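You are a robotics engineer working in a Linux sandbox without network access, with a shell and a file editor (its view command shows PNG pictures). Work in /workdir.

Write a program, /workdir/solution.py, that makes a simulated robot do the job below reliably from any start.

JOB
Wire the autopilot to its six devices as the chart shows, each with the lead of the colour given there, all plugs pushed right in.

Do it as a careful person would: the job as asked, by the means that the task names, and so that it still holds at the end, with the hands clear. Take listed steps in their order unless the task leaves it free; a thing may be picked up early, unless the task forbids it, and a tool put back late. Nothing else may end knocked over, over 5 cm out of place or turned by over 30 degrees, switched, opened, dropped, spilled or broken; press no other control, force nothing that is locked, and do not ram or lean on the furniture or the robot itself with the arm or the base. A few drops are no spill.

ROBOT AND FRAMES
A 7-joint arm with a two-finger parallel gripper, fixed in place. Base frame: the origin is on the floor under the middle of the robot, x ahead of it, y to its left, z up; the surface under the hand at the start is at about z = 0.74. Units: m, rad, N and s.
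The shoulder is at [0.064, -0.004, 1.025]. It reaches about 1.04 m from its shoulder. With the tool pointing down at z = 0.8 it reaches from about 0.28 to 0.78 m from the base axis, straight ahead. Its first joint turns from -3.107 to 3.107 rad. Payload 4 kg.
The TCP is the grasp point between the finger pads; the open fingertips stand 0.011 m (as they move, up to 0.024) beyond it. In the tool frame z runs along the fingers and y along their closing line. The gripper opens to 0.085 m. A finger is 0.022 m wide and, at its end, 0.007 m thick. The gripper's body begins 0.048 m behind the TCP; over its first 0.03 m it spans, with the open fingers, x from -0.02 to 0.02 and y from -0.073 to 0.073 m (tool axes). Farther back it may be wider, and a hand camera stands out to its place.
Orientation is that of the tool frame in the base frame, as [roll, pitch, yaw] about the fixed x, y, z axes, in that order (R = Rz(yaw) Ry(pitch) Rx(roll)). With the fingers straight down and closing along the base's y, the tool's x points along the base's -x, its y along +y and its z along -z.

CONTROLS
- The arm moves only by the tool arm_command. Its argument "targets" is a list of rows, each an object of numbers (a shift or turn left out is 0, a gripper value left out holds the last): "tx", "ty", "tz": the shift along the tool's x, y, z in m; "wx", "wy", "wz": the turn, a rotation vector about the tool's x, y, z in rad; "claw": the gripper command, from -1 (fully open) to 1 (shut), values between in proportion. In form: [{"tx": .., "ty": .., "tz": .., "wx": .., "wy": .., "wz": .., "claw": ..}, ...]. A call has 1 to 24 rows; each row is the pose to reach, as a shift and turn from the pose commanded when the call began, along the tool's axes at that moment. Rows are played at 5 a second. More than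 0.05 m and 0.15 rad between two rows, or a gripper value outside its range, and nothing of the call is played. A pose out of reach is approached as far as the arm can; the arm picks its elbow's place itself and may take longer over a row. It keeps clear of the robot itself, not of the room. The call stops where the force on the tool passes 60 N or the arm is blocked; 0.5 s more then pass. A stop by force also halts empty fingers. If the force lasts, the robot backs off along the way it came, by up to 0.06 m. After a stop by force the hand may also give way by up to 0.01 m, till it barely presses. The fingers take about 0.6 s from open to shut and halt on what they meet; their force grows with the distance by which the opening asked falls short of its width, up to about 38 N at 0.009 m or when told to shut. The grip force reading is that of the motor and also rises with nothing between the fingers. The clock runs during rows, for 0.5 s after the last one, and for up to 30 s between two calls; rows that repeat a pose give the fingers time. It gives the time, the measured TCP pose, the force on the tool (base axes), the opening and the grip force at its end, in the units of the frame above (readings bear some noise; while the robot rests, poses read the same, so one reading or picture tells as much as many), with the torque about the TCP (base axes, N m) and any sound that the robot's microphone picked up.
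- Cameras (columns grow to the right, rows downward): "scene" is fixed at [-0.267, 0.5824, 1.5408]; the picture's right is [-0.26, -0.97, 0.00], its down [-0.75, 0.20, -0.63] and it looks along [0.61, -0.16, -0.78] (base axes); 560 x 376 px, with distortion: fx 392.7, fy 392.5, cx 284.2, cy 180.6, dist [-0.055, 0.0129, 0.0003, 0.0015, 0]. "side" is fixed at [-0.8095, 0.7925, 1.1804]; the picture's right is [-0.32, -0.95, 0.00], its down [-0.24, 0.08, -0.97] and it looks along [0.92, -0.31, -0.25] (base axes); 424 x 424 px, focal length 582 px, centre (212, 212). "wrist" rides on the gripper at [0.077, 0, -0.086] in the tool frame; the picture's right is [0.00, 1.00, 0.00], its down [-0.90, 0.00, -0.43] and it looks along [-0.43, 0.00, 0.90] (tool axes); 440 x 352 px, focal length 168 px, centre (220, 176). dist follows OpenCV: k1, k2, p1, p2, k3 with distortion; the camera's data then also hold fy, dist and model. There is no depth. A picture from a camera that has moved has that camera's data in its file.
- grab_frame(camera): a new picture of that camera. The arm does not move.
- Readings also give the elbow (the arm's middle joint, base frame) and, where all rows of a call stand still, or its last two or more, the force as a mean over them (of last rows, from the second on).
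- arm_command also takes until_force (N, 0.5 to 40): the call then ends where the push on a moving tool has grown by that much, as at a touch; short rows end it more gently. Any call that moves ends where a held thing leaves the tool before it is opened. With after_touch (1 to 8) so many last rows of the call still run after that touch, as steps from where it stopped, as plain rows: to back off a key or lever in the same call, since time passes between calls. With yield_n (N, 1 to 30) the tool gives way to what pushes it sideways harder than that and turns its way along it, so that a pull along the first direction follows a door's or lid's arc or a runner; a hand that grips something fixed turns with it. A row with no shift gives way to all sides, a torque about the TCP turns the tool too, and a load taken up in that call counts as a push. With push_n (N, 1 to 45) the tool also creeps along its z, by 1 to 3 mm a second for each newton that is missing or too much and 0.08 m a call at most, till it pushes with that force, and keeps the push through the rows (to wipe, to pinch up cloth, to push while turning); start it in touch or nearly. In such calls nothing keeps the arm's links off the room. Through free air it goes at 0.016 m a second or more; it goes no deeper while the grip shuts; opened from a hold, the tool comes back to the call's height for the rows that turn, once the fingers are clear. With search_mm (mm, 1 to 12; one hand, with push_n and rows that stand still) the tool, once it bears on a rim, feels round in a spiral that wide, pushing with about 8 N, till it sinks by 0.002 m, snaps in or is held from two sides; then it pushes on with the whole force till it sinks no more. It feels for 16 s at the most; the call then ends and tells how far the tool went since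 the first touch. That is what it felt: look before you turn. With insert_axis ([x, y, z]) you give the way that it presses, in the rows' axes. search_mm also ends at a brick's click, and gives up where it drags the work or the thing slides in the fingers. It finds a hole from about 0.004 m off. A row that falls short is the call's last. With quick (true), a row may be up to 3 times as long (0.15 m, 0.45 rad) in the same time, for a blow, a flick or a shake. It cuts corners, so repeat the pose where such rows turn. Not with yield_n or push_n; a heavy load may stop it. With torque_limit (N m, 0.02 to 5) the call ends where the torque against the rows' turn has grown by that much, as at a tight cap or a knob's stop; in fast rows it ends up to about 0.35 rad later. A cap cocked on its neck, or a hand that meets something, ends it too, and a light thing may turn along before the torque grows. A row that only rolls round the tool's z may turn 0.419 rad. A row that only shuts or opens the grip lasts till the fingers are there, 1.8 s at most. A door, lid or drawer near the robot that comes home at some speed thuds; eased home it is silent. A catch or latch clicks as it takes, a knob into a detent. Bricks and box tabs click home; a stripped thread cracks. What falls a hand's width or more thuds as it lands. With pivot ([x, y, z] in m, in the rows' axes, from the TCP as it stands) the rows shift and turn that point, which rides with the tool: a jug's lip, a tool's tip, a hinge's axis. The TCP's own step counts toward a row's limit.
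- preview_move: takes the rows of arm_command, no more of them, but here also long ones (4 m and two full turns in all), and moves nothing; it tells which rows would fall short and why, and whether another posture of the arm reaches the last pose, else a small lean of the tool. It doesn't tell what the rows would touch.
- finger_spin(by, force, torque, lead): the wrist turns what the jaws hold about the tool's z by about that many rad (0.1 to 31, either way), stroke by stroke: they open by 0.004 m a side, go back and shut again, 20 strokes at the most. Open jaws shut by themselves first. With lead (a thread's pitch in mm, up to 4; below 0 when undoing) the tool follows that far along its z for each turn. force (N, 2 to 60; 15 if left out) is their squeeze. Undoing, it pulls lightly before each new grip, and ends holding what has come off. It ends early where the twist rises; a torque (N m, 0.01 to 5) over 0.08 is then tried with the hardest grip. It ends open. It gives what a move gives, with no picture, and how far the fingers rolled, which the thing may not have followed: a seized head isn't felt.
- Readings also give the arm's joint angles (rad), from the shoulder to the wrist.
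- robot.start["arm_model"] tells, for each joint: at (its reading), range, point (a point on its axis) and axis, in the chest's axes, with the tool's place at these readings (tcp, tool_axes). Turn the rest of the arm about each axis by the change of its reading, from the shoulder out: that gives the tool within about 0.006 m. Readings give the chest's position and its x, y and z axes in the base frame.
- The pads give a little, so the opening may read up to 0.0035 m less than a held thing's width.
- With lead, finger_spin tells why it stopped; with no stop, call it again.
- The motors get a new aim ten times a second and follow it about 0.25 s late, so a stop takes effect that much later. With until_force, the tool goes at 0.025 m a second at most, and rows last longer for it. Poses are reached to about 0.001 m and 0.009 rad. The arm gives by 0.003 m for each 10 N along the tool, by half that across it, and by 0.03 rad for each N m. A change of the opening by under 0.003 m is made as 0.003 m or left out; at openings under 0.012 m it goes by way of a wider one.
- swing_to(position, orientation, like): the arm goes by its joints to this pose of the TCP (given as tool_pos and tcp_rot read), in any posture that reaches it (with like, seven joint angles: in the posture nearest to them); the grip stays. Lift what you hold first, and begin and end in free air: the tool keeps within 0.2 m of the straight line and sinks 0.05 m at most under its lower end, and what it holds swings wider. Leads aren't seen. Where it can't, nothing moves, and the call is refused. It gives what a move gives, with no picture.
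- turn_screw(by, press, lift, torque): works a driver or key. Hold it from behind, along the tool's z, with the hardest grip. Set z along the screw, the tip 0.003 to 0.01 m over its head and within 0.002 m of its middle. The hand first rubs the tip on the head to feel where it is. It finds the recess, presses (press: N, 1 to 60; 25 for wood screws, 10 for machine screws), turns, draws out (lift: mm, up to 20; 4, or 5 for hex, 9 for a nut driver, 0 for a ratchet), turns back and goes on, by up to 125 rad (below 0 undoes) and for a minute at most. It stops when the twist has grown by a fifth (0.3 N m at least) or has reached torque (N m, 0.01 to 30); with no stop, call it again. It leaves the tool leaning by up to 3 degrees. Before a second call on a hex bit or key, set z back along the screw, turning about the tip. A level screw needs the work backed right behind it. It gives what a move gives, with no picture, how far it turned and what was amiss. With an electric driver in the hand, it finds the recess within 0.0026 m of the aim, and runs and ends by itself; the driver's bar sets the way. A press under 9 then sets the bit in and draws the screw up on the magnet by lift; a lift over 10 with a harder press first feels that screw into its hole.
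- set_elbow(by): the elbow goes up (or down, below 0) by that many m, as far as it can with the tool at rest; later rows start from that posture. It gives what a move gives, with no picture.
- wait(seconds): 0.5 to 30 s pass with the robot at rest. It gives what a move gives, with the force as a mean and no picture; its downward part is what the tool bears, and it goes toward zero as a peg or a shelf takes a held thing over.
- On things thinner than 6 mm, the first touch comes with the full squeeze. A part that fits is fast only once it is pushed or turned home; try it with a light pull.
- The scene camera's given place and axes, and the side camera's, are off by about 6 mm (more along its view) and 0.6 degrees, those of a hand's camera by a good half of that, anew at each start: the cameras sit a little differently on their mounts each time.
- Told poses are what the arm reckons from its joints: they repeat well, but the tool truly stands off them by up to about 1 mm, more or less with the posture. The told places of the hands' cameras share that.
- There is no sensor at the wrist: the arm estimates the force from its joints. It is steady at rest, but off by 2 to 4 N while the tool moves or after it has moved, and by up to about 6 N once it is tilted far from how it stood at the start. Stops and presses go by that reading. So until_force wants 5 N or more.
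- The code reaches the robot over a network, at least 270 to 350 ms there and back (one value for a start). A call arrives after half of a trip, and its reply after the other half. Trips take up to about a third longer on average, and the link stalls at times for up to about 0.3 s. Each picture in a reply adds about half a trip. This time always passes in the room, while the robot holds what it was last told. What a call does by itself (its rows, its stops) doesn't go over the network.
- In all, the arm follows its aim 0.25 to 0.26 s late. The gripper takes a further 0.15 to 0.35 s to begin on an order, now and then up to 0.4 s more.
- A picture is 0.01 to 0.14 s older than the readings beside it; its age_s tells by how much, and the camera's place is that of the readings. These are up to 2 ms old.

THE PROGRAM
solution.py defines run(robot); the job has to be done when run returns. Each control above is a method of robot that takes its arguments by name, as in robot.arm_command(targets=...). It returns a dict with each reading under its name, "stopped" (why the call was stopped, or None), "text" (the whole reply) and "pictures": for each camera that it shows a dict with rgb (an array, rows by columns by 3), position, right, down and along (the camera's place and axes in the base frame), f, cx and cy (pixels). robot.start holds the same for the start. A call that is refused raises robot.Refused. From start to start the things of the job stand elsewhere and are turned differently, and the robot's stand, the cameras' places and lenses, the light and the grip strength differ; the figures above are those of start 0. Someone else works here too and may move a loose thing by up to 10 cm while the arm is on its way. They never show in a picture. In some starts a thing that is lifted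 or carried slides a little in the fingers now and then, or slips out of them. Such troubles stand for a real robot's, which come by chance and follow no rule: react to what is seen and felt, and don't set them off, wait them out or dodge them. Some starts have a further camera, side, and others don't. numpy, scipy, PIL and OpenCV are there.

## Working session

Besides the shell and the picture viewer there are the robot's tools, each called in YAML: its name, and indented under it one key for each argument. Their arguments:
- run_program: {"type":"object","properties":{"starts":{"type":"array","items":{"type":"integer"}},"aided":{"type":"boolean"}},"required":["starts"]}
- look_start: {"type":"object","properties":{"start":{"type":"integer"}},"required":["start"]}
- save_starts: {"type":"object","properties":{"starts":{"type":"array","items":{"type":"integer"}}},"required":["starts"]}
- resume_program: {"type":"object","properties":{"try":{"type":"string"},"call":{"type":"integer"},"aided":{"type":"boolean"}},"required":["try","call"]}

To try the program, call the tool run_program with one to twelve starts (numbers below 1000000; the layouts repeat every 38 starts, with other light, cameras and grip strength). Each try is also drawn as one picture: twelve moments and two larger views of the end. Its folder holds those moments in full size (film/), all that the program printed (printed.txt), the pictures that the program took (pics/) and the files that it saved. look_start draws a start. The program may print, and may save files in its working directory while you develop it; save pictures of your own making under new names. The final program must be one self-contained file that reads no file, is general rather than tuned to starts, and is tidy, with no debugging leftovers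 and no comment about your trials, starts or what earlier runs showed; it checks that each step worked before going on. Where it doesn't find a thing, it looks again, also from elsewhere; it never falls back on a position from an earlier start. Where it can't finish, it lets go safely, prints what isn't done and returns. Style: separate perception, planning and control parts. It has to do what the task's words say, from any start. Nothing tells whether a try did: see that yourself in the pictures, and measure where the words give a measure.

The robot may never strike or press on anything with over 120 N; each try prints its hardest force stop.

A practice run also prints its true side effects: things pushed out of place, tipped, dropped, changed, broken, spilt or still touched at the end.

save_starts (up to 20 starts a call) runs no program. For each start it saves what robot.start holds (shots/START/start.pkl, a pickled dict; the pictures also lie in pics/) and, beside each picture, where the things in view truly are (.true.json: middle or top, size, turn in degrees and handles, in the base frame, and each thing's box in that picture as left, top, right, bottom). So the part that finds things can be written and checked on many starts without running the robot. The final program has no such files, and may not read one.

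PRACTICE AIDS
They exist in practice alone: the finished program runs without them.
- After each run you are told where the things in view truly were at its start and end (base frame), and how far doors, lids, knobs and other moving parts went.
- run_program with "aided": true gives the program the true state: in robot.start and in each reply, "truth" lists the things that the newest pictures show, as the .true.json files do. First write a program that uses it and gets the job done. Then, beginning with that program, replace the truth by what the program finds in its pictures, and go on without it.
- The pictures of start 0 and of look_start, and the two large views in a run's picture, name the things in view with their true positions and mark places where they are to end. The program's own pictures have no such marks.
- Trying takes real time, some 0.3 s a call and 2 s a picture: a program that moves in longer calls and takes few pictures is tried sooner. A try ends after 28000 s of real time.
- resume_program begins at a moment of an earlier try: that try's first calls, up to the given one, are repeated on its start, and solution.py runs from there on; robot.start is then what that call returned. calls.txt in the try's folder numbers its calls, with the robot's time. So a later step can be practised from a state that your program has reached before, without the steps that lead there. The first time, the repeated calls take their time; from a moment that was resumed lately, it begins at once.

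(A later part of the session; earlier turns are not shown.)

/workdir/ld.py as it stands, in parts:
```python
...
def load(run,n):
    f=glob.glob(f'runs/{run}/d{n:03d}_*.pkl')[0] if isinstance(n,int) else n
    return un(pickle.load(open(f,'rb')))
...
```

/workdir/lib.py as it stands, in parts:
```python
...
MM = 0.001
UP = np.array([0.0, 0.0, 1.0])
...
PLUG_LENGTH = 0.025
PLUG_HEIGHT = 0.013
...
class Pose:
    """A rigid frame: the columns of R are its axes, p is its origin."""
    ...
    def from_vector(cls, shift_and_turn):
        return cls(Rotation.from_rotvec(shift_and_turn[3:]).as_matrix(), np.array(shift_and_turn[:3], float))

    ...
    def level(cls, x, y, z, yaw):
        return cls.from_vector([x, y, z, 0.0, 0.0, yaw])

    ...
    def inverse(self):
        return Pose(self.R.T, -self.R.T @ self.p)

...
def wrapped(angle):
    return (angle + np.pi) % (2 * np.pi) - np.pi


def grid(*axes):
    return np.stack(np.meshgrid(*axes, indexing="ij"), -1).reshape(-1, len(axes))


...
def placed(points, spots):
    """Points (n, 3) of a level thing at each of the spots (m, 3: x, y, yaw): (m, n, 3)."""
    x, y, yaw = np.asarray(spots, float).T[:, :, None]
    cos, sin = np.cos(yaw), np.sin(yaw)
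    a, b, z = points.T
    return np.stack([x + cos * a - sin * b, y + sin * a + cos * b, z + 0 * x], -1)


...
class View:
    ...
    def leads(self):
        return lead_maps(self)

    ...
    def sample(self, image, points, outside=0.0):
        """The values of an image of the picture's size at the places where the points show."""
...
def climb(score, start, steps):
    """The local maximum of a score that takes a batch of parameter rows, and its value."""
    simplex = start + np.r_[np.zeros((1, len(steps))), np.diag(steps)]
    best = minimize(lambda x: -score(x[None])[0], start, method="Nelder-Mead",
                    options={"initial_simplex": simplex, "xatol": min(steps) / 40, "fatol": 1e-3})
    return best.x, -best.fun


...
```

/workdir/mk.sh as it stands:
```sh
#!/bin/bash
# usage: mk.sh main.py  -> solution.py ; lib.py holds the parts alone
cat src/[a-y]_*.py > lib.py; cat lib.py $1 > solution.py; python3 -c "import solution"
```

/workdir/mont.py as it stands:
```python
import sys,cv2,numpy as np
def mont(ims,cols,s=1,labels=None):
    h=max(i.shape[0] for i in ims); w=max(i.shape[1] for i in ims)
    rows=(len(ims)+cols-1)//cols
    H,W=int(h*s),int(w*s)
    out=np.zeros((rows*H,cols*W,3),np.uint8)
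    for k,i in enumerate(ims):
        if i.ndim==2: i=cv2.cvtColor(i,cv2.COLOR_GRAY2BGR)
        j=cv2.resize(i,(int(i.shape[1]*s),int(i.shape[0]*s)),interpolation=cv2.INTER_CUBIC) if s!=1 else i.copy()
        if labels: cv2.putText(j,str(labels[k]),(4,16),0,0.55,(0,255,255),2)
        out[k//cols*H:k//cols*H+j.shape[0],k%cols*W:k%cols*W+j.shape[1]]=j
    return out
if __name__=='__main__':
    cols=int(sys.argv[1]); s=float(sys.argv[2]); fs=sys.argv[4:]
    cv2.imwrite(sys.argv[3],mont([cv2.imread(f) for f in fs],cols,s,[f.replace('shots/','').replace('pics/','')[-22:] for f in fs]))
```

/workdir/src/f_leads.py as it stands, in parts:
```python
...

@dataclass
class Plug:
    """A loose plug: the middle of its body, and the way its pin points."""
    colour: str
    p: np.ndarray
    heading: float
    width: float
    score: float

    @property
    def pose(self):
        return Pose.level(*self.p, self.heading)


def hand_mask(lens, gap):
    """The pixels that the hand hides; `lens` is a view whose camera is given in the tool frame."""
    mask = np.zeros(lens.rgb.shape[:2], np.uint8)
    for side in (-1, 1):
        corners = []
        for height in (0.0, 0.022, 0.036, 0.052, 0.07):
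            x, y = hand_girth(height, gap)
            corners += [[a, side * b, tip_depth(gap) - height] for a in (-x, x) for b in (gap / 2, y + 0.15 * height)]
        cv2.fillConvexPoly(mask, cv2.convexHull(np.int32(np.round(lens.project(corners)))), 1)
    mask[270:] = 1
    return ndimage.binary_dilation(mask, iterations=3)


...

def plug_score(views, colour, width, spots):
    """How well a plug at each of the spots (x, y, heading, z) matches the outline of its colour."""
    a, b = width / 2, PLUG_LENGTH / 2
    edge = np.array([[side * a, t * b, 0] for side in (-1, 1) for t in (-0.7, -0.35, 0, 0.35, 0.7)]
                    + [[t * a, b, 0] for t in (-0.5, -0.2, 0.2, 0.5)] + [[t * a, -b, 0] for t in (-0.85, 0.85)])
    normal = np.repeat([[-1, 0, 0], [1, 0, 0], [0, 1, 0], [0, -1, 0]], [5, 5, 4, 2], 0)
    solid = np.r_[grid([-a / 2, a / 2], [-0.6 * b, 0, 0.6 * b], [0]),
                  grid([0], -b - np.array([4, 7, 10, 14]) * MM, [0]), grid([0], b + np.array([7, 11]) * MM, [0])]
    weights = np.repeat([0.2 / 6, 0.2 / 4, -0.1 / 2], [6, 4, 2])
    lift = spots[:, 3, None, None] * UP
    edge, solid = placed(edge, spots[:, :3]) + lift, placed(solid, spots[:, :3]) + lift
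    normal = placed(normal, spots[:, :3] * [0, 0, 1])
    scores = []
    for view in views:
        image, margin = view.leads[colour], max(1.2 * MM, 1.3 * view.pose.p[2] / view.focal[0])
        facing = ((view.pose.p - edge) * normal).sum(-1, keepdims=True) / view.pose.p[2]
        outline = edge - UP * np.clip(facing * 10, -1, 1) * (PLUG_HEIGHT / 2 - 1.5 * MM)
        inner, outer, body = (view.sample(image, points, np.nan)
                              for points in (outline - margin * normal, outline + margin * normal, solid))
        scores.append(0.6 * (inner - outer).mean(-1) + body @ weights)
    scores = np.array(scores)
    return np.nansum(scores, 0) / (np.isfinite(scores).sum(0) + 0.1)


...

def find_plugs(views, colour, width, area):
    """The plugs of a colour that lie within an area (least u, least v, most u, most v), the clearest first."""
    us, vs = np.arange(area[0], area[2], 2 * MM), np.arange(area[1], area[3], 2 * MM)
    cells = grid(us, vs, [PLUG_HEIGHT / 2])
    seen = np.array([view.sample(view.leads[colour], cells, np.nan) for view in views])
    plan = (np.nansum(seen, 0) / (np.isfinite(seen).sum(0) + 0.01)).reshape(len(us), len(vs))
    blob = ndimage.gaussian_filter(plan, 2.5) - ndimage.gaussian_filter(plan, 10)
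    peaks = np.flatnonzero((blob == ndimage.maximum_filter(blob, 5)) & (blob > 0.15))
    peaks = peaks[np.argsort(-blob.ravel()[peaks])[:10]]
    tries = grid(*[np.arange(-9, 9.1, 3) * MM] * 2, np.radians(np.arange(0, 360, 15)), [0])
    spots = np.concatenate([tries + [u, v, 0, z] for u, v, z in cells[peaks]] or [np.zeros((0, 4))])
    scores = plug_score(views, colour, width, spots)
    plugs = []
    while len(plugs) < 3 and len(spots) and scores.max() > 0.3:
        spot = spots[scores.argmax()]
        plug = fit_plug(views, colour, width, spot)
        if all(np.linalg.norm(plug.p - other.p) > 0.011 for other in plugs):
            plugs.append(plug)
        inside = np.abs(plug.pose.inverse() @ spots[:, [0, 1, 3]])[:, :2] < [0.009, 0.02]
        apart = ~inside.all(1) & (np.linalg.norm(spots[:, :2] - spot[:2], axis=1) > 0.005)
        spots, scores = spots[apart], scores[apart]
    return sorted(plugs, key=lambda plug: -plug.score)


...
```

View /workdir/v/a.png

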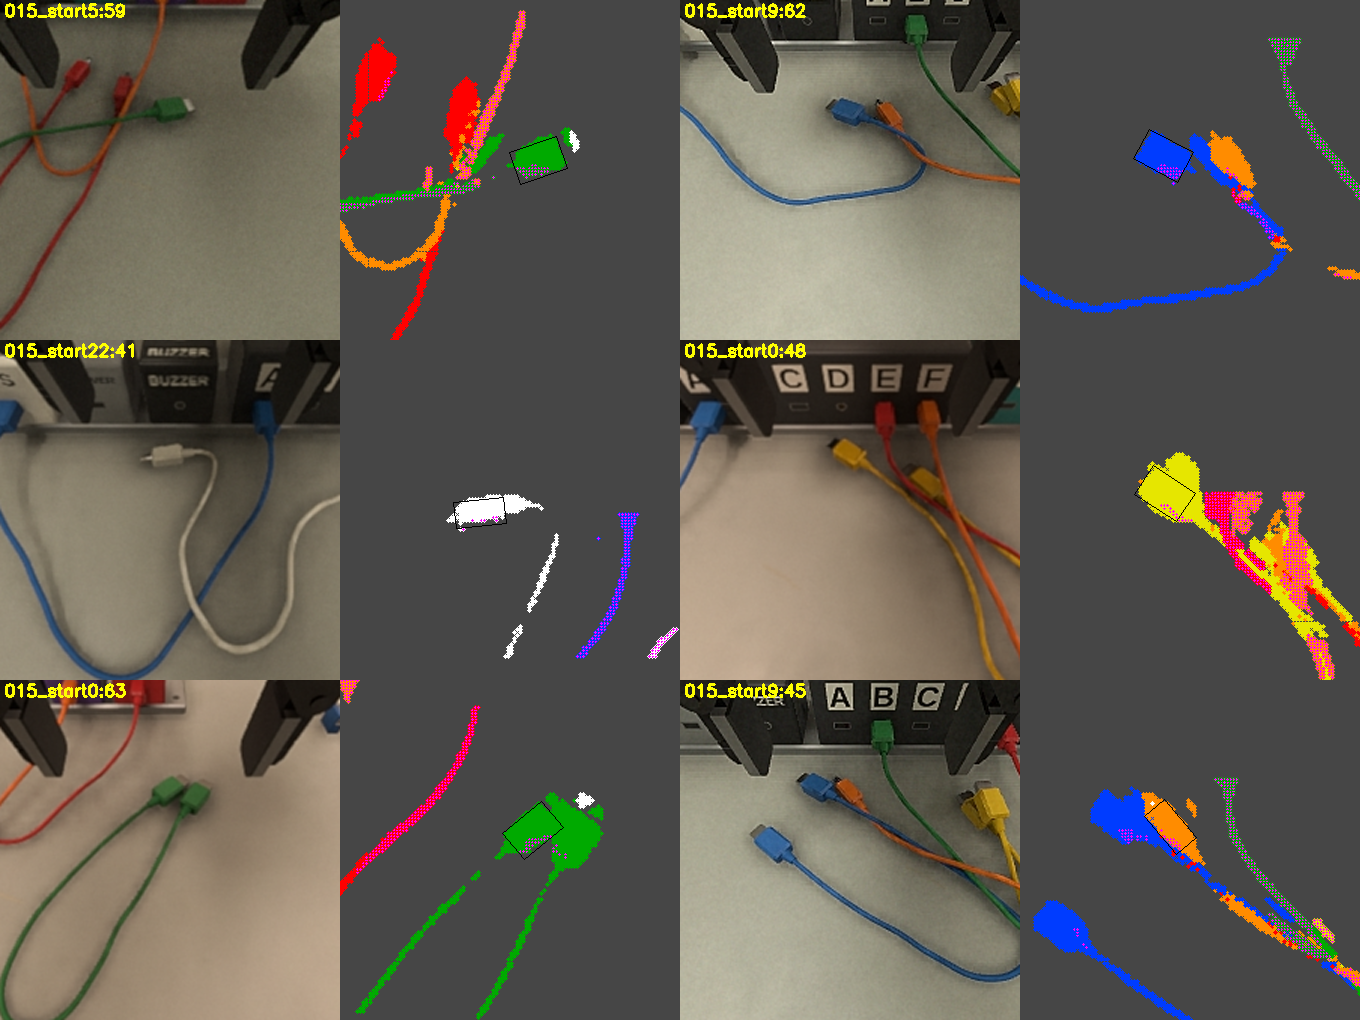

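```bash
cd /workdir && cp -r src src_v1 && python3 - <<'EOF'
s=open('src/f_leads.py').read()
a=s.index('@dataclass\nclass Plug'); b=s.index('def hand_mask')
s=s[:a]+'''@dataclass
class Plug:
    """A loose plug: the middle of its body, the way its pin points, and how far that is above level."""
    colour: str
    p: np.ndarray
    heading: float
    width: float
    score: float
    pitch: float = 0.0

    @property
    def level_pose(self):
        return Pose.level(*self.p, self.heading)

    @property
    def pose(self):
        return self.level_pose @ Pose.from_vector([0, 0, 0, self.pitch, 0, 0])

    @property
    def spot(self):
        return np.array([*self.p[:2], self.heading, self.p[2], self.pitch])


'''+s[b:]
a=s.index('def plug_score'); b=s.index('def find_plugs')
s=s[:a]+'''def plug_outline(width):
    """A plug's outline from above: points, outward normals, and the half height or the radius there."""
    a, b = width / 2, PLUG_LENGTH / 2
    rows = [[side * a, t * b, side, 0, HH, 0] for side in (-1, 1) for t in (-0.7, -0.35, 0, 0.35, 0.7)]
    rows += [[t * a, b, 0, 1, HH, 0] for t in (-0.5, -0.2, 0.2, 0.5)] + [[t * a, -b, 0, -1, HH, 0] for t in (-0.85, 0.85)]
    rows += [[0, -b - back * MM, side, 0, 0, radius * MM] for side in (-1, 1)
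             for back, radius in BOOT]
    x, y, nx, ny, half_height, radius = np.array(rows).T
    return np.c_[x, y, 0 * x], np.c_[nx, ny, 0 * x], half_height[:, None], radius[:, None]


HH = 5 * MM
BOOT = ((4, 3.3), (7, 3.3), (11, 2.2), (14, 2.2))


def plug_score(views, colour, width, spots):
    """How well a plug at each of the spots (u, v, heading, z, pitch) matches the outline of its colour."""
    def laid(points):
        along = points[:, 1, None] * np.stack([-np.sin(spots[:, 2]), np.cos(spots[:, 2]), 0 * spots[:, 2]], -1)[:, None]
        pitch = spots[:, 4, None, None]
        return placed(points, spots[:, :3]) + (np.cos(pitch) - 1) * along \\
            + (spots[:, 3, None, None] + points[:, 1, None] * np.sin(pitch)) * UP

    edge, normal, half_height, radius = plug_outline(width)
    solid = np.r_[grid([-width / 4, width / 4], np.array([-7.5, 0, 7.5]) * MM, [0]),
                  grid([0], -np.array([16.5, 19.5, 22.5, 26.5]) * MM, [0]), grid([0], np.array([19.5, 23.5]) * MM, [0])]
    weights = np.repeat([0.2 / 6, 0.2 / 4, -0.1 / 2], [6, 4, 2])
    edge, solid, normal = laid(edge), laid(solid), placed(normal, spots[:, :3] * [0, 0, 1])
    scores = []
    for view in views:
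        image, margin = view.leads[colour], max(1.2 * MM, 1.3 * view.pose.p[2] / view.focal[0])
        slope = ((view.pose.p - edge) * normal).sum(-1, keepdims=True) / view.pose.p[2]
        outline = edge - UP * np.clip(slope * 10, -1, 1) * half_height + normal * radius * np.hypot(1, slope)
        inner, outer, body = (view.sample(image, points, np.nan)
                              for points in (outline - margin * normal, outline + margin * normal, solid))
        scores.append(0.6 * (inner - outer).mean(-1) + body @ weights)
    scores = np.array(scores)
    return np.nansum(scores, 0) / (np.isfinite(scores).sum(0) + 0.1)


def resting_height(pitch):
    """The height of the middle of a pitched plug whose lowest edge is on the table."""
    return PLUG_HEIGHT / 2 * np.cos(pitch) + PLUG_LENGTH / 2 * np.abs(np.sin(pitch))


def fit_plug(views, colour, width, spot, free=3):
    """The plug that fits best near a spot (u, v, heading, z, pitch), of which the first `free` may change."""
    def score(x):
        spots = np.c_[x, np.tile(spot[free:], (len(x), 1))]
        afloat = spots[:, 3] - resting_height(spots[:, 4])
        return 10 * plug_score(views, colour, width, spots) - (free > 3) * (PRI * np.tanh(afloat / (2 * MM)) - 500 * np.minimum(afloat, 0))

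    x, best = climb(score, spot[:free], [2 * MM, 2 * MM, 0.15, 2 * MM, 0.1][:free])
    u, v, heading, z, pitch = np.r_[x, spot[free:]]
    return Plug(colour, np.array([u, v, z]), wrapped(heading), width, best / 10, pitch)


PRI = 0.2


'''+s[b:]
s=s.replace("np.radians(np.arange(0, 360, 15)), [0])","np.radians(np.arange(0, 360, 15)), [0], [0])")
s=s.replace("tries + [u, v, 0, z] for u, v, z in cells[peaks]] or [np.zeros((0, 4))]","tries + [u, v, 0, z, 0] for u, v, z in cells[peaks]] or [np.zeros((0, 5))]")
open('src/f_leads.py','w').write(s)
EOF
./mk.sh dbg.py; cat > t28.py <<'EOF'
from ld import *
import os
def cases(runs):
    out=[]
    for run in runs:
        rail,off=load(run,1)
        for f in sorted(glob.glob(f'runs/{run}/d*_gripped.pkl')):
            n=int(f.split('/d')[-1][:3]); view,held,pose,plug,truth=load(run,f)
            P=plug.level_pose; best=None
            for t in truth or []:
                if 'plug' in t['name']:
                    p=rail.inverse()@np.array(t['centre']); d=np.linalg.norm(p-plug.p)
                    if best is None or d<best[0]: best=(d,p,t)
            if best and best[0]<.012:
                k=max(int(g.split('/d')[-1][:3]) for g in glob.glob(f'runs/{run}/d*_inspect.pkl') if int(g.split('/d')[-1][:3])<n)
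                out.append((run,k,load(run,k)[0],plug,best[1],best[2]['tilt']))
    return out
if __name__=='__main__':
    C=cases(sys.argv[1:]); E=[]
    for run,k,views,plug,p,T in C:
        sp=plug.spot.copy(); sp[3]=.0065; sp[4]=0
        q=max((fit_plug(views,plug.colour,plug.width,sp+[0,0,0,abs(a)*.0125,a],5) for a in (0,-0.2)),key=lambda q:q.score)
        d=q.level_pose.inverse()@p-q.level_pose.inverse()@(q.pose@[0,.0045,0])
        if T<89: print(run[4:],k,plug.colour,'T',T-90,'pitch',round(np.degrees(q.pitch),1),'z',round(q.p[2]*1e3,1),'err',d*1e3,round(q.score,2))
        else: E.append([*d*1e3,np.degrees(q.pitch),q.p[2]*1e3])
    E=np.array(E); print(len(E),E.mean(0),E.std(0),np.abs(E[:,3]).max())
EOF
time python3 t28.py 015_start5 015_start9 015_start0 015_start22
```

```text
start5 8 orange T -2 pitch 3.6 z 7.4 err [ 0.46 -0.1  -0.38] 0.83
start5 41 white T -3 pitch -4.4 z 7.5 err [-0.08 -2.01  0.16] 0.7
start5 51 green T -14 pitch -13.9 z 10.9 err [ 1.87  2.32 -1.45] 0.79
start5 59 green T -10 pitch -11.0 z 10.1 err [ 1.59  3.01 -0.86] 0.8
start5 64 green T -11 pitch -10.9 z 10.5 err [ 0.31  3.63 -1.31] 0.78
start5 85 green T -4 pitch -7.1 z 8.0 err [ 2.09  1.77 -0.11] 0.82
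start9 62 blue T -11 pitch -8.7 z 9.3 err [ 0.3   1.23 -1.42] 0.86
start9 67 blue T -11 pitch -8.2 z 10.5 err [ 1.04  0.46 -2.61] 0.85
start9 81 blue T -12 pitch -10.5 z 8.7 err [ 0.44  0.65 -0.65] 0.86
start22 28 orange T -2 pitch -1.0 z 7.4 err [-0.56 -1.76  0.01] 0.83
start22 83 green T -2 pitch -2.1 z 7.0 err [0.85 1.12 0.57] 0.79
33 [ 0.65  0.8  -0.19  0.64  7.02] [0.71 1.23 0.65 1.94 0.41] 3.8148464251723766
real	0m19.589s
user	0m18.437s
sys	0m1.052s
```

```bash
cd /workdir; ls; ls src runs; wc -l src/*; cat mk.sh; cat dbg.py
```

```text
base.py
cal.pkl
coarse.pkl
data.py
dbg.py
dev.py
e1.py
e2.py
e3.py
e4.py
e5.py
e6.py
face.npy
ld.py
lg.py
lg.sh
lib.py
mk.sh
mont.py
pics
runs
shots
solution.py
src
src_v1
start0
t1.py
t10.py
t11.py
t2.py
t20.py
t21.py
t22.py
t23.py
t24.py
t25.py
t26.py
t27.py
t28.py
t2b.py
t3.py
t4.py
t5.py
t6.py
t7.py
t8.py
t9.py
t_coarse.py
t_kin.py
up.py
v
x1.py
x2.py
xp.py
runs:
003_start0
004_start0
005_start0
006_start0
007_start0
007_start17
007_start22
007_start3
007_start34
007_start5
008_start0
008_start22
009_start5
010_start0
010_start1
010_start12
010_start17
010_start22
010_start24
010_start31
010_start36
010_start4
010_start6
010_start7
010_start9
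011_start5
012_start5
013_start0
013_start22
013_start5
013_start9
014_start9
015_start0
015_start22
015_start5
015_start9

src:
a_head.py
b_geometry.py
c_coarse.py
d_fine.py
f_leads.py
k_plan.py
m_arm.py
p_job.py
   70 src/a_head.py
  125 src/b_geometry.py
   56 src/c_coarse.py
   84 src/d_fine.py
  221 src/f_leads.py
  167 src/k_plan.py
  136 src/m_arm.py
  256 src/p_job.py
 1115 total
#!/bin/bash
# usage: mk.sh main.py  -> solution.py ; lib.py holds the parts alone
cat src/[a-y]_*.py > lib.py; cat lib.py $1 > solution.py; python3 -c "import solution"


import pickle  # DBG
np.set_printoptions(precision=2, suppress=True, linewidth=200, legacy='1.25')  # DBG
_N = [0]  # DBG
def log(*a, quiet=False):  # DBG
    with open('log.txt', 'a') as f: print(*a, file=f)  # DBG
def _plain(x):  # DBG
    if isinstance(x, View): return ('View', np.uint8(x.rgb * 255 + .5), x.pose.R, x.pose.p, x.focal, x.centre, np.packbits(x.hidden))  # DBG
    if isinstance(x, (Pose, Plug, Socket)): return (type(x).__name__, dict(x.__dict__))  # DBG
    if isinstance(x, (list, tuple)): return [_plain(y) for y in x]  # DBG
    return x  # DBG
def dump(name, x):  # DBG
    _N[0] += 1; pickle.dump(_plain(x), open(f'd{_N[0]:03d}_{name}.pkl', 'wb')); log(f'      [d{_N[0]:03d}_{name}]')  # DBG
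def true_tip(arm, socket):  # DBG
    if 'truth' not in arm.last or socket.plug_width != FLAT: return ''  # DBG
    arm.look(); best = None  # DBG
    for t in arm.last['truth']:  # DBG
        if 'plug' in t['name']:  # DBG
            p = arm.frame.inverse() @ np.array(t['centre']) - [socket.u, -0.017, SOCKET_Z]  # DBG
            if best is None or np.linalg.norm(p) < np.linalg.norm(best[0]): best = (p, t)  # DBG
    return ('true', best[0] * 1e3, best[1]['tilt'], round(best[1]['yaw'] - np.degrees(arm.frame.vector()[5]), 1)) if best else ''  # DBG
```

```bash
cd /workdir; cat src/a_head.py src/b_geometry.py src/c_coarse.py src/d_fine.py
```

```text
"""Wires the autopilot to its six devices as the chart shows.

The rail frame has its origin on the table under the middle of the autopilot's front:
u runs along the row of boxes from the GPS to POWER, v into their fronts, z up.
Lengths are in metres, angles in radians.
"""
import copy
import functools
import itertools
from collections import Counter
from dataclasses import dataclass

import cv2
import numpy as np
from scipy import ndimage
from scipy.optimize import least_squares, linear_sum_assignment, minimize
from scipy.spatial import cKDTree
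from scipy.spatial.transform import Rotation

MM = 0.001
UP = np.array([0.0, 0.0, 1.0])
TABLE_Z = 0.74

# The hand.
FULL_GAP = 0.0852
FINGER_HALF = 0.011
FINGER_THICK = 0.0078
NARROW_TIP_Z = 0.0243

# The leads.
HUES = {"red": (357, 15), "orange": (25, 13), "yellow": (50, 14), "green": (133, 40), "blue": (216, 28)}
COLOURS = [*HUES, "white"]
BARE, UNSEEN = len(COLOURS), len(COLOURS) + 1
PLUG_LENGTH = 0.025
PLUG_HEIGHT = 0.013
PIN_LENGTH = 0.009
FLAT, ROUND = 0.017, 0.013
CORD_LENGTH = 0.35
CORD_RADIUS = 0.002


# The boxes on the rail.
@dataclass(frozen=True)
class Box:
    u: float
    paint: str
    width: float = 0.052
    depth: float = 0.056


@dataclass(frozen=True)
class Socket:
    name: str
    u: float
    plug_width: float


BOXES = [Box(-0.280, "light"), Box(-0.150, "dark"), Box(0.0, "dark", 0.222, 0.066),
         Box(0.150, "teal"), Box(0.215, "purple"), Box(0.280, "red")]
DEVICES = [Socket("GPS", -0.280, FLAT), Socket("RECEIVER", -0.215, FLAT), Socket("BUZZER", -0.150, ROUND),
           Socket("RADIO", 0.150, FLAT), Socket("AIRSPEED", 0.215, ROUND), Socket("POWER", 0.280, ROUND)]
PORTS = [Socket(f"port {letter}", 0.034 * (k - 2.5), FLAT if k < 3 else ROUND) for k, letter in enumerate("ABCDEF")]
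SOCKET_Z = 0.036
LABEL_Z = 0.062
LABEL_HALF = (0.0108, 0.0117)
TABLE_AREA = (-0.42, -0.30, 0.42, -0.004)


class Unfinished(Exception):
    """The job cannot be carried on."""


# ---------------------------------------------------------------- geometry

@dataclass
class Pose:
    """A rigid frame: the columns of R are its axes, p is its origin."""
    R: np.ndarray
    p: np.ndarray

    @classmethod
    def from_vector(cls, shift_and_turn):
        return cls(Rotation.from_rotvec(shift_and_turn[3:]).as_matrix(), np.array(shift_and_turn[:3], float))

    @classmethod
    def level(cls, x, y, z, yaw):
        return cls.from_vector([x, y, z, 0.0, 0.0, yaw])

    def __matmul__(self, other):
        if isinstance(other, Pose):
            return Pose(self.R @ other.R, self.R @ other.p + self.p)
        return np.asarray(other, float) @ self.R.T + self.p

    def inverse(self):
        return Pose(self.R.T, -self.R.T @ self.p)

    def vector(self):
        return np.r_[self.p, Rotation.from_matrix(self.R).as_rotvec()]

    def shifted(self, by):
        return Pose(self.R, self.p + by)


CAMERA_MOUNT = Pose(Rotation.from_euler("xz", [-0.4451, np.pi / 2]).as_matrix(), np.array([0.077, 0.0, -0.0862]))


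def ramp(value, zero, one):
    return np.clip((value - zero) / (one - zero), 0.0, 1.0)


def wrapped(angle):
    return (angle + np.pi) % (2 * np.pi) - np.pi


def grid(*axes):
    return np.stack(np.meshgrid(*axes, indexing="ij"), -1).reshape(-1, len(axes))


def ahead(heading):
    """The level direction that is turned by `heading` from the rail's v, to the left."""
    return np.array([-np.sin(heading), np.cos(heading), 0.0])


def hand_pose(position, heading=0.0, tilt=0.0):
    """Fingers down and leaning forward by `tilt`, with the hand's camera behind them."""
    z = ahead(heading) * np.sin(tilt) - UP * np.cos(tilt)
    x = -ahead(heading) * np.cos(tilt) - UP * np.sin(tilt)
    return Pose(np.c_[x, np.cross(z, x), z], np.array(position, float))


def placed(points, spots):
    """Points (n, 3) of a level thing at each of the spots (m, 3: x, y, yaw): (m, n, 3)."""
    x, y, yaw = np.asarray(spots, float).T[:, :, None]
    cos, sin = np.cos(yaw), np.sin(yaw)
    a, b, z = points.T
    return np.stack([x + cos * a - sin * b, y + sin * a + cos * b, z + 0 * x], -1)


def tip_depth(gap):
    """How far the fingertips stand beyond the TCP: they swing forward as they close."""
    return np.interp(gap, [0.02, 0.035, 0.06, FULL_GAP], [NARROW_TIP_Z, 0.0235, 0.0195, 0.011])


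def hand_girth(height, gap):
    """The half sizes of the hand along the tool's x and y at a height above the fingertips."""
    heights = [0.0, 0.014, 0.022, 0.036, 0.052, 0.07, 0.095, 0.14]
    x = np.interp(height, heights, [FINGER_HALF, FINGER_HALF, FINGER_HALF, 0.014, 0.015, 0.02, 0.022, 0.04])
    y = np.interp(height, heights, gap / 2 + np.array([FINGER_THICK, FINGER_THICK, 0.014, 0.022, 0.033, 0.044, 0.056, 0.056]))
    return x, np.minimum(y, 0.075)


class View:
    """A picture and the camera that took it; `pose` is the camera's (right, down, along)."""

    def __init__(self, picture):
        self.rgb = np.asarray(picture["rgb"], np.float32) / 255
        left, _, right = np.linalg.svd(np.array([picture[k] for k in ("right", "down", "along")]).T)
        self.pose = Pose(left @ right, np.array(picture["position"], float))
        self.focal = np.array([picture["f"], picture.get("fy", picture["f"])])
        self.centre = np.array([picture["cx"], picture["cy"]]) - 0.5
        self.dist = np.array(picture.get("dist", np.zeros(5)), float)
        self.hidden = np.zeros(self.rgb.shape[:2], bool)

    def leads(self):
        return lead_maps(self)

    def moved_to(self, pose):
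        view = copy.copy(self)
        view.pose = pose
        return view

    def project(self, points):
        local = self.pose.inverse() @ points
        flat = local[..., :2] / np.maximum(local[..., 2:], 1e-4)
        if self.dist.any():
            r2 = np.minimum((flat ** 2).sum(-1, keepdims=True), 1.5)
            flat = flat * (1 + self.dist[0] * r2 + self.dist[1] * r2 ** 2)
        return flat * self.focal + self.centre

    def on_level(self, pixels, z):
        """Where the rays through the pixels meet the level plane at height z."""
        flat = (np.asarray(pixels, float).reshape(-1, 2) - self.centre) / self.focal
        flat = flat / (1 + self.dist[0] * (flat ** 2).sum(-1, keepdims=True))
        rays = np.c_[flat, np.ones(len(flat))] @ self.pose.R.T
        return self.pose.p + rays * (z - self.pose.p[2]) / rays[:, 2:]

    def sample(self, image, points, outside=0.0):
        """The values of an image of the picture's size at the places where the points show."""
        pixels = self.project(points)
        where = [pixels[..., 1], pixels[..., 0]]
        if image.ndim == 2:
            return ndimage.map_coordinates(image, where, order=1, cval=outside)
        return np.stack([ndimage.map_coordinates(image[..., k], where, order=1, cval=outside)
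                         for k in range(image.shape[2])], -1)


# ---------------------------------------------------------------- perception: the rail

def paint_maps(rgb):
    """How much each pixel looks like the paint of each box."""
    hue, saturation, value = cv2.split(cv2.cvtColor(rgb, cv2.COLOR_RGB2HSV))
    value = value / np.percentile(value, 75)

    def near(centre, width):
        return ramp(np.abs((hue - centre + 180) % 360 - 180), width, width / 2)

    maps = {"red": near(358, 16) * ramp(saturation, 0.45, 0.6),
            "purple": near(280, 45) * ramp(saturation, 0.15, 0.3),
            "teal": near(170, 30) * ramp(saturation, 0.25, 0.4),
            "dark": ramp(value, 0.55, 0.4),
            "light": ramp(value, 0.6, 0.9) * ramp(saturation, 0.45, 0.3)}
    return {name: cv2.GaussianBlur(m.astype(np.float32), (0, 0), 1.2) for name, m in maps.items()}


def climb(score, start, steps):
    """The local maximum of a score that takes a batch of parameter rows, and its value."""
    simplex = start + np.r_[np.zeros((1, len(steps))), np.diag(steps)]
    best = minimize(lambda x: -score(x[None])[0], start, method="Nelder-Mead",
                    options={"initial_simplex": simplex, "xatol": min(steps) / 40, "fatol": 1e-3})
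    return best.x, -best.fun


def find_rail_roughly(views):
    """The rail frame to a centimetre or two, from the row of painted boxes; None if unseen."""
    maps = [paint_maps(view.rgb) for view in views]
    insides = [(box.paint, grid(box.u + np.linspace(-1, 1, 3 if box.width < 0.1 else 7) * (box.width / 2 - 7 * MM),
                                box.depth * np.array([0.14, 0.5, 0.86]), TABLE_Z + np.array([0.02, 0.042, 0.064])))
               for box in BOXES]

    def score(spots):
        return sum(np.log(0.03 + np.mean([view.sample(m[paint], placed(points, spots)).mean(-1)
                                          for view, m in zip(views, maps)], 0))
                   for paint, points in insides)

    purple = next(box for box in BOXES if box.paint == "purple")
    spots = []
    for view, m in zip(views, maps):
        _, _, stats, centres = cv2.connectedComponentsWithStats((m["purple"] > 0.5).astype(np.uint8))
        for blob in np.argsort(-stats[1:, cv2.CC_STAT_AREA])[:6] + 1:
            x, y, _ = view.on_level(centres[blob], TABLE_Z + 0.045)[0]
            for yaw in np.radians(np.arange(0, 360, 5)):
                origin = Pose.level(x, y, 0, yaw) @ [-purple.u, -purple.depth / 2, 0]
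                if np.hypot(*origin[:2]) < 1.1:
                    spots.append([origin[0], origin[1], yaw])
    if not spots:
        return None
    spots = np.array(spots)
    (x, y, yaw), best = max((climb(score, spots[k], [0.02, 0.02, 0.06]) for k in np.argsort(-score(spots))[:3]),
                            key=lambda found: found[1])
    return Pose.level(x, y, TABLE_Z, yaw) if best > -9 else None


LABELS = np.array([[port.u, 0.0, LABEL_Z] for port in PORTS])


def label_outline(margin):
    """Points round a port's white label, from its middle; `margin` outside its edge."""
    a, b = np.add(LABEL_HALF, margin)
    run = np.linspace(-0.8, 0.8, 5)
    return np.array([[side * a, 0, t * LABEL_HALF[1]] for side in (-1, 1) for t in run]
                    + [[t * LABEL_HALF[0], 0, side * b] for side in (-1, 1) for t in run])


def label_contrast(view, grey, middles, margin):
    """How much brighter it is just inside the outline of labels at these places than just outside."""
    inner, outer = (view.sample(grey, middles[..., None, :] + label_outline(m)) for m in (-margin, margin))
    return ((inner - outer) / (inner + outer + 0.05)).mean(-1)


def find_label_row(view):
    """The rail frame, from a view whose camera is given in a rough rail frame."""
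    grey = cv2.GaussianBlur(view.rgb.mean(2), (0, 0), 0.7)
    spots = grid(np.arange(-0.06, 0.061, 0.003), np.arange(-0.05, 0.051, 0.003), np.arange(-0.15, 0.151, 0.025))

    def score(spots):
        return label_contrast(view, grey, placed(LABELS, spots), 2 * MM).mean(-1)

    (u, v, yaw), best = climb(score, spots[np.argmax(score(spots))], [0.002, 0.002, 0.02])
    return Pose.level(u, v, 0, yaw) if best > 0.12 else None


def label_pixels(view):
    """The middles of the labels that show well in a view: their places on the rail and in the picture."""
    grey = view.rgb.mean(2)
    shifts = grid(np.arange(-10, 10.1) * MM, [0], np.arange(-12, 12.1) * MM)
    row = LABELS + shifts[np.argmax(label_contrast(view, grey, LABELS + shifts[:, None], 1.5 * MM).mean(1))]
    shifts = grid(np.arange(-2.4, 2.5, 0.2) * MM, [0], np.arange(-3, 3.1, 0.2) * MM)
    contrast = label_contrast(view, grey, row + shifts[:, None], 0.8 * MM)
    clear = contrast.max(0) > max(0.1, 0.8 * np.median(contrast.max(0)))
    return LABELS[clear], view.project(row + shifts[contrast.argmax(0)])[clear]


def fingertip_outline(margin):
    """Points on the outline of both wide open fingertips as the hand's camera sees them (tool frame)."""
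    x, z = 0.0096 + margin, 0.0097 + margin
    inner, outer = FULL_GAP / 2 - margin, FULL_GAP / 2 + FINGER_THICK + margin
    corners = np.array([[x, outer, z - 0.006], [x, outer, z], [x, inner, z], [-x, inner, z], [-x, inner, z - 0.02]])
    points = np.concatenate([a + np.linspace(0.2, 0.8, 5)[:, None] * (b - a) for a, b in zip(corners, corners[1:])])
    return np.r_[points, points * [1, -1, 1]]


def fingertip_pixels(views):
    """Points on the open fingertips, and where they show in the hand camera's pictures."""
    grey = np.max([view.rgb.mean(2) for view in views], axis=0)
    lens = views[0].moved_to(CAMERA_MOUNT)

    def score(shifts):
        inner, outer = (lens.sample(grey, fingertip_outline(m) + shifts[:, None]) for m in (-0.6 * MM, 0.6 * MM))
        return ((outer - inner) / (outer + inner + 0.05)).mean(-1) * 10

    shifts = grid(*[np.arange(-18, 18.1, 1.2) * MM] * 3)
    shift, _ = climb(score, shifts[np.argmax(score(shifts))], [0.5 * MM] * 3)
    points = fingertip_outline(0)[[7, 14, 27, 34]]
    return points, lens.project(points + shift)


def calibrate(views, table_views):
    """The rail's frame in the frame of the views, the hand camera's offset, and the misfit in pixels."""
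    seen = [label_pixels(view) for view in views]
    tips, tip_pixels = fingertip_pixels(table_views)
    spread = np.array([4 * MM, 4 * MM, 6 * MM, 0.007, 0.007, 0.007])

    def label_misfit(x):
        rail, offset = Pose.level(x[0], x[1], x[2], x[3]), Pose.from_vector(x[4:])
        return np.concatenate([(view.moved_to(view.pose @ offset).project(rail @ points) - pixels).ravel()
                               for view, (points, pixels) in zip(views, seen)])

    def misfit(x):
        tip_misfit = views[0].moved_to(CAMERA_MOUNT @ Pose.from_vector(x[4:])).project(tips) - tip_pixels
        return np.r_[label_misfit(x), tip_misfit.ravel() / 0.3, x[4:] / spread, x[2] / (2 * MM)]

    x = least_squares(misfit, np.zeros(10), loss="soft_l1", x_scale=0.01).x
    errors = np.abs(label_misfit(x))
    return Pose.level(*x[:4]), Pose.from_vector(x[4:]), np.median(errors) if len(errors) >= 24 else np.inf
```

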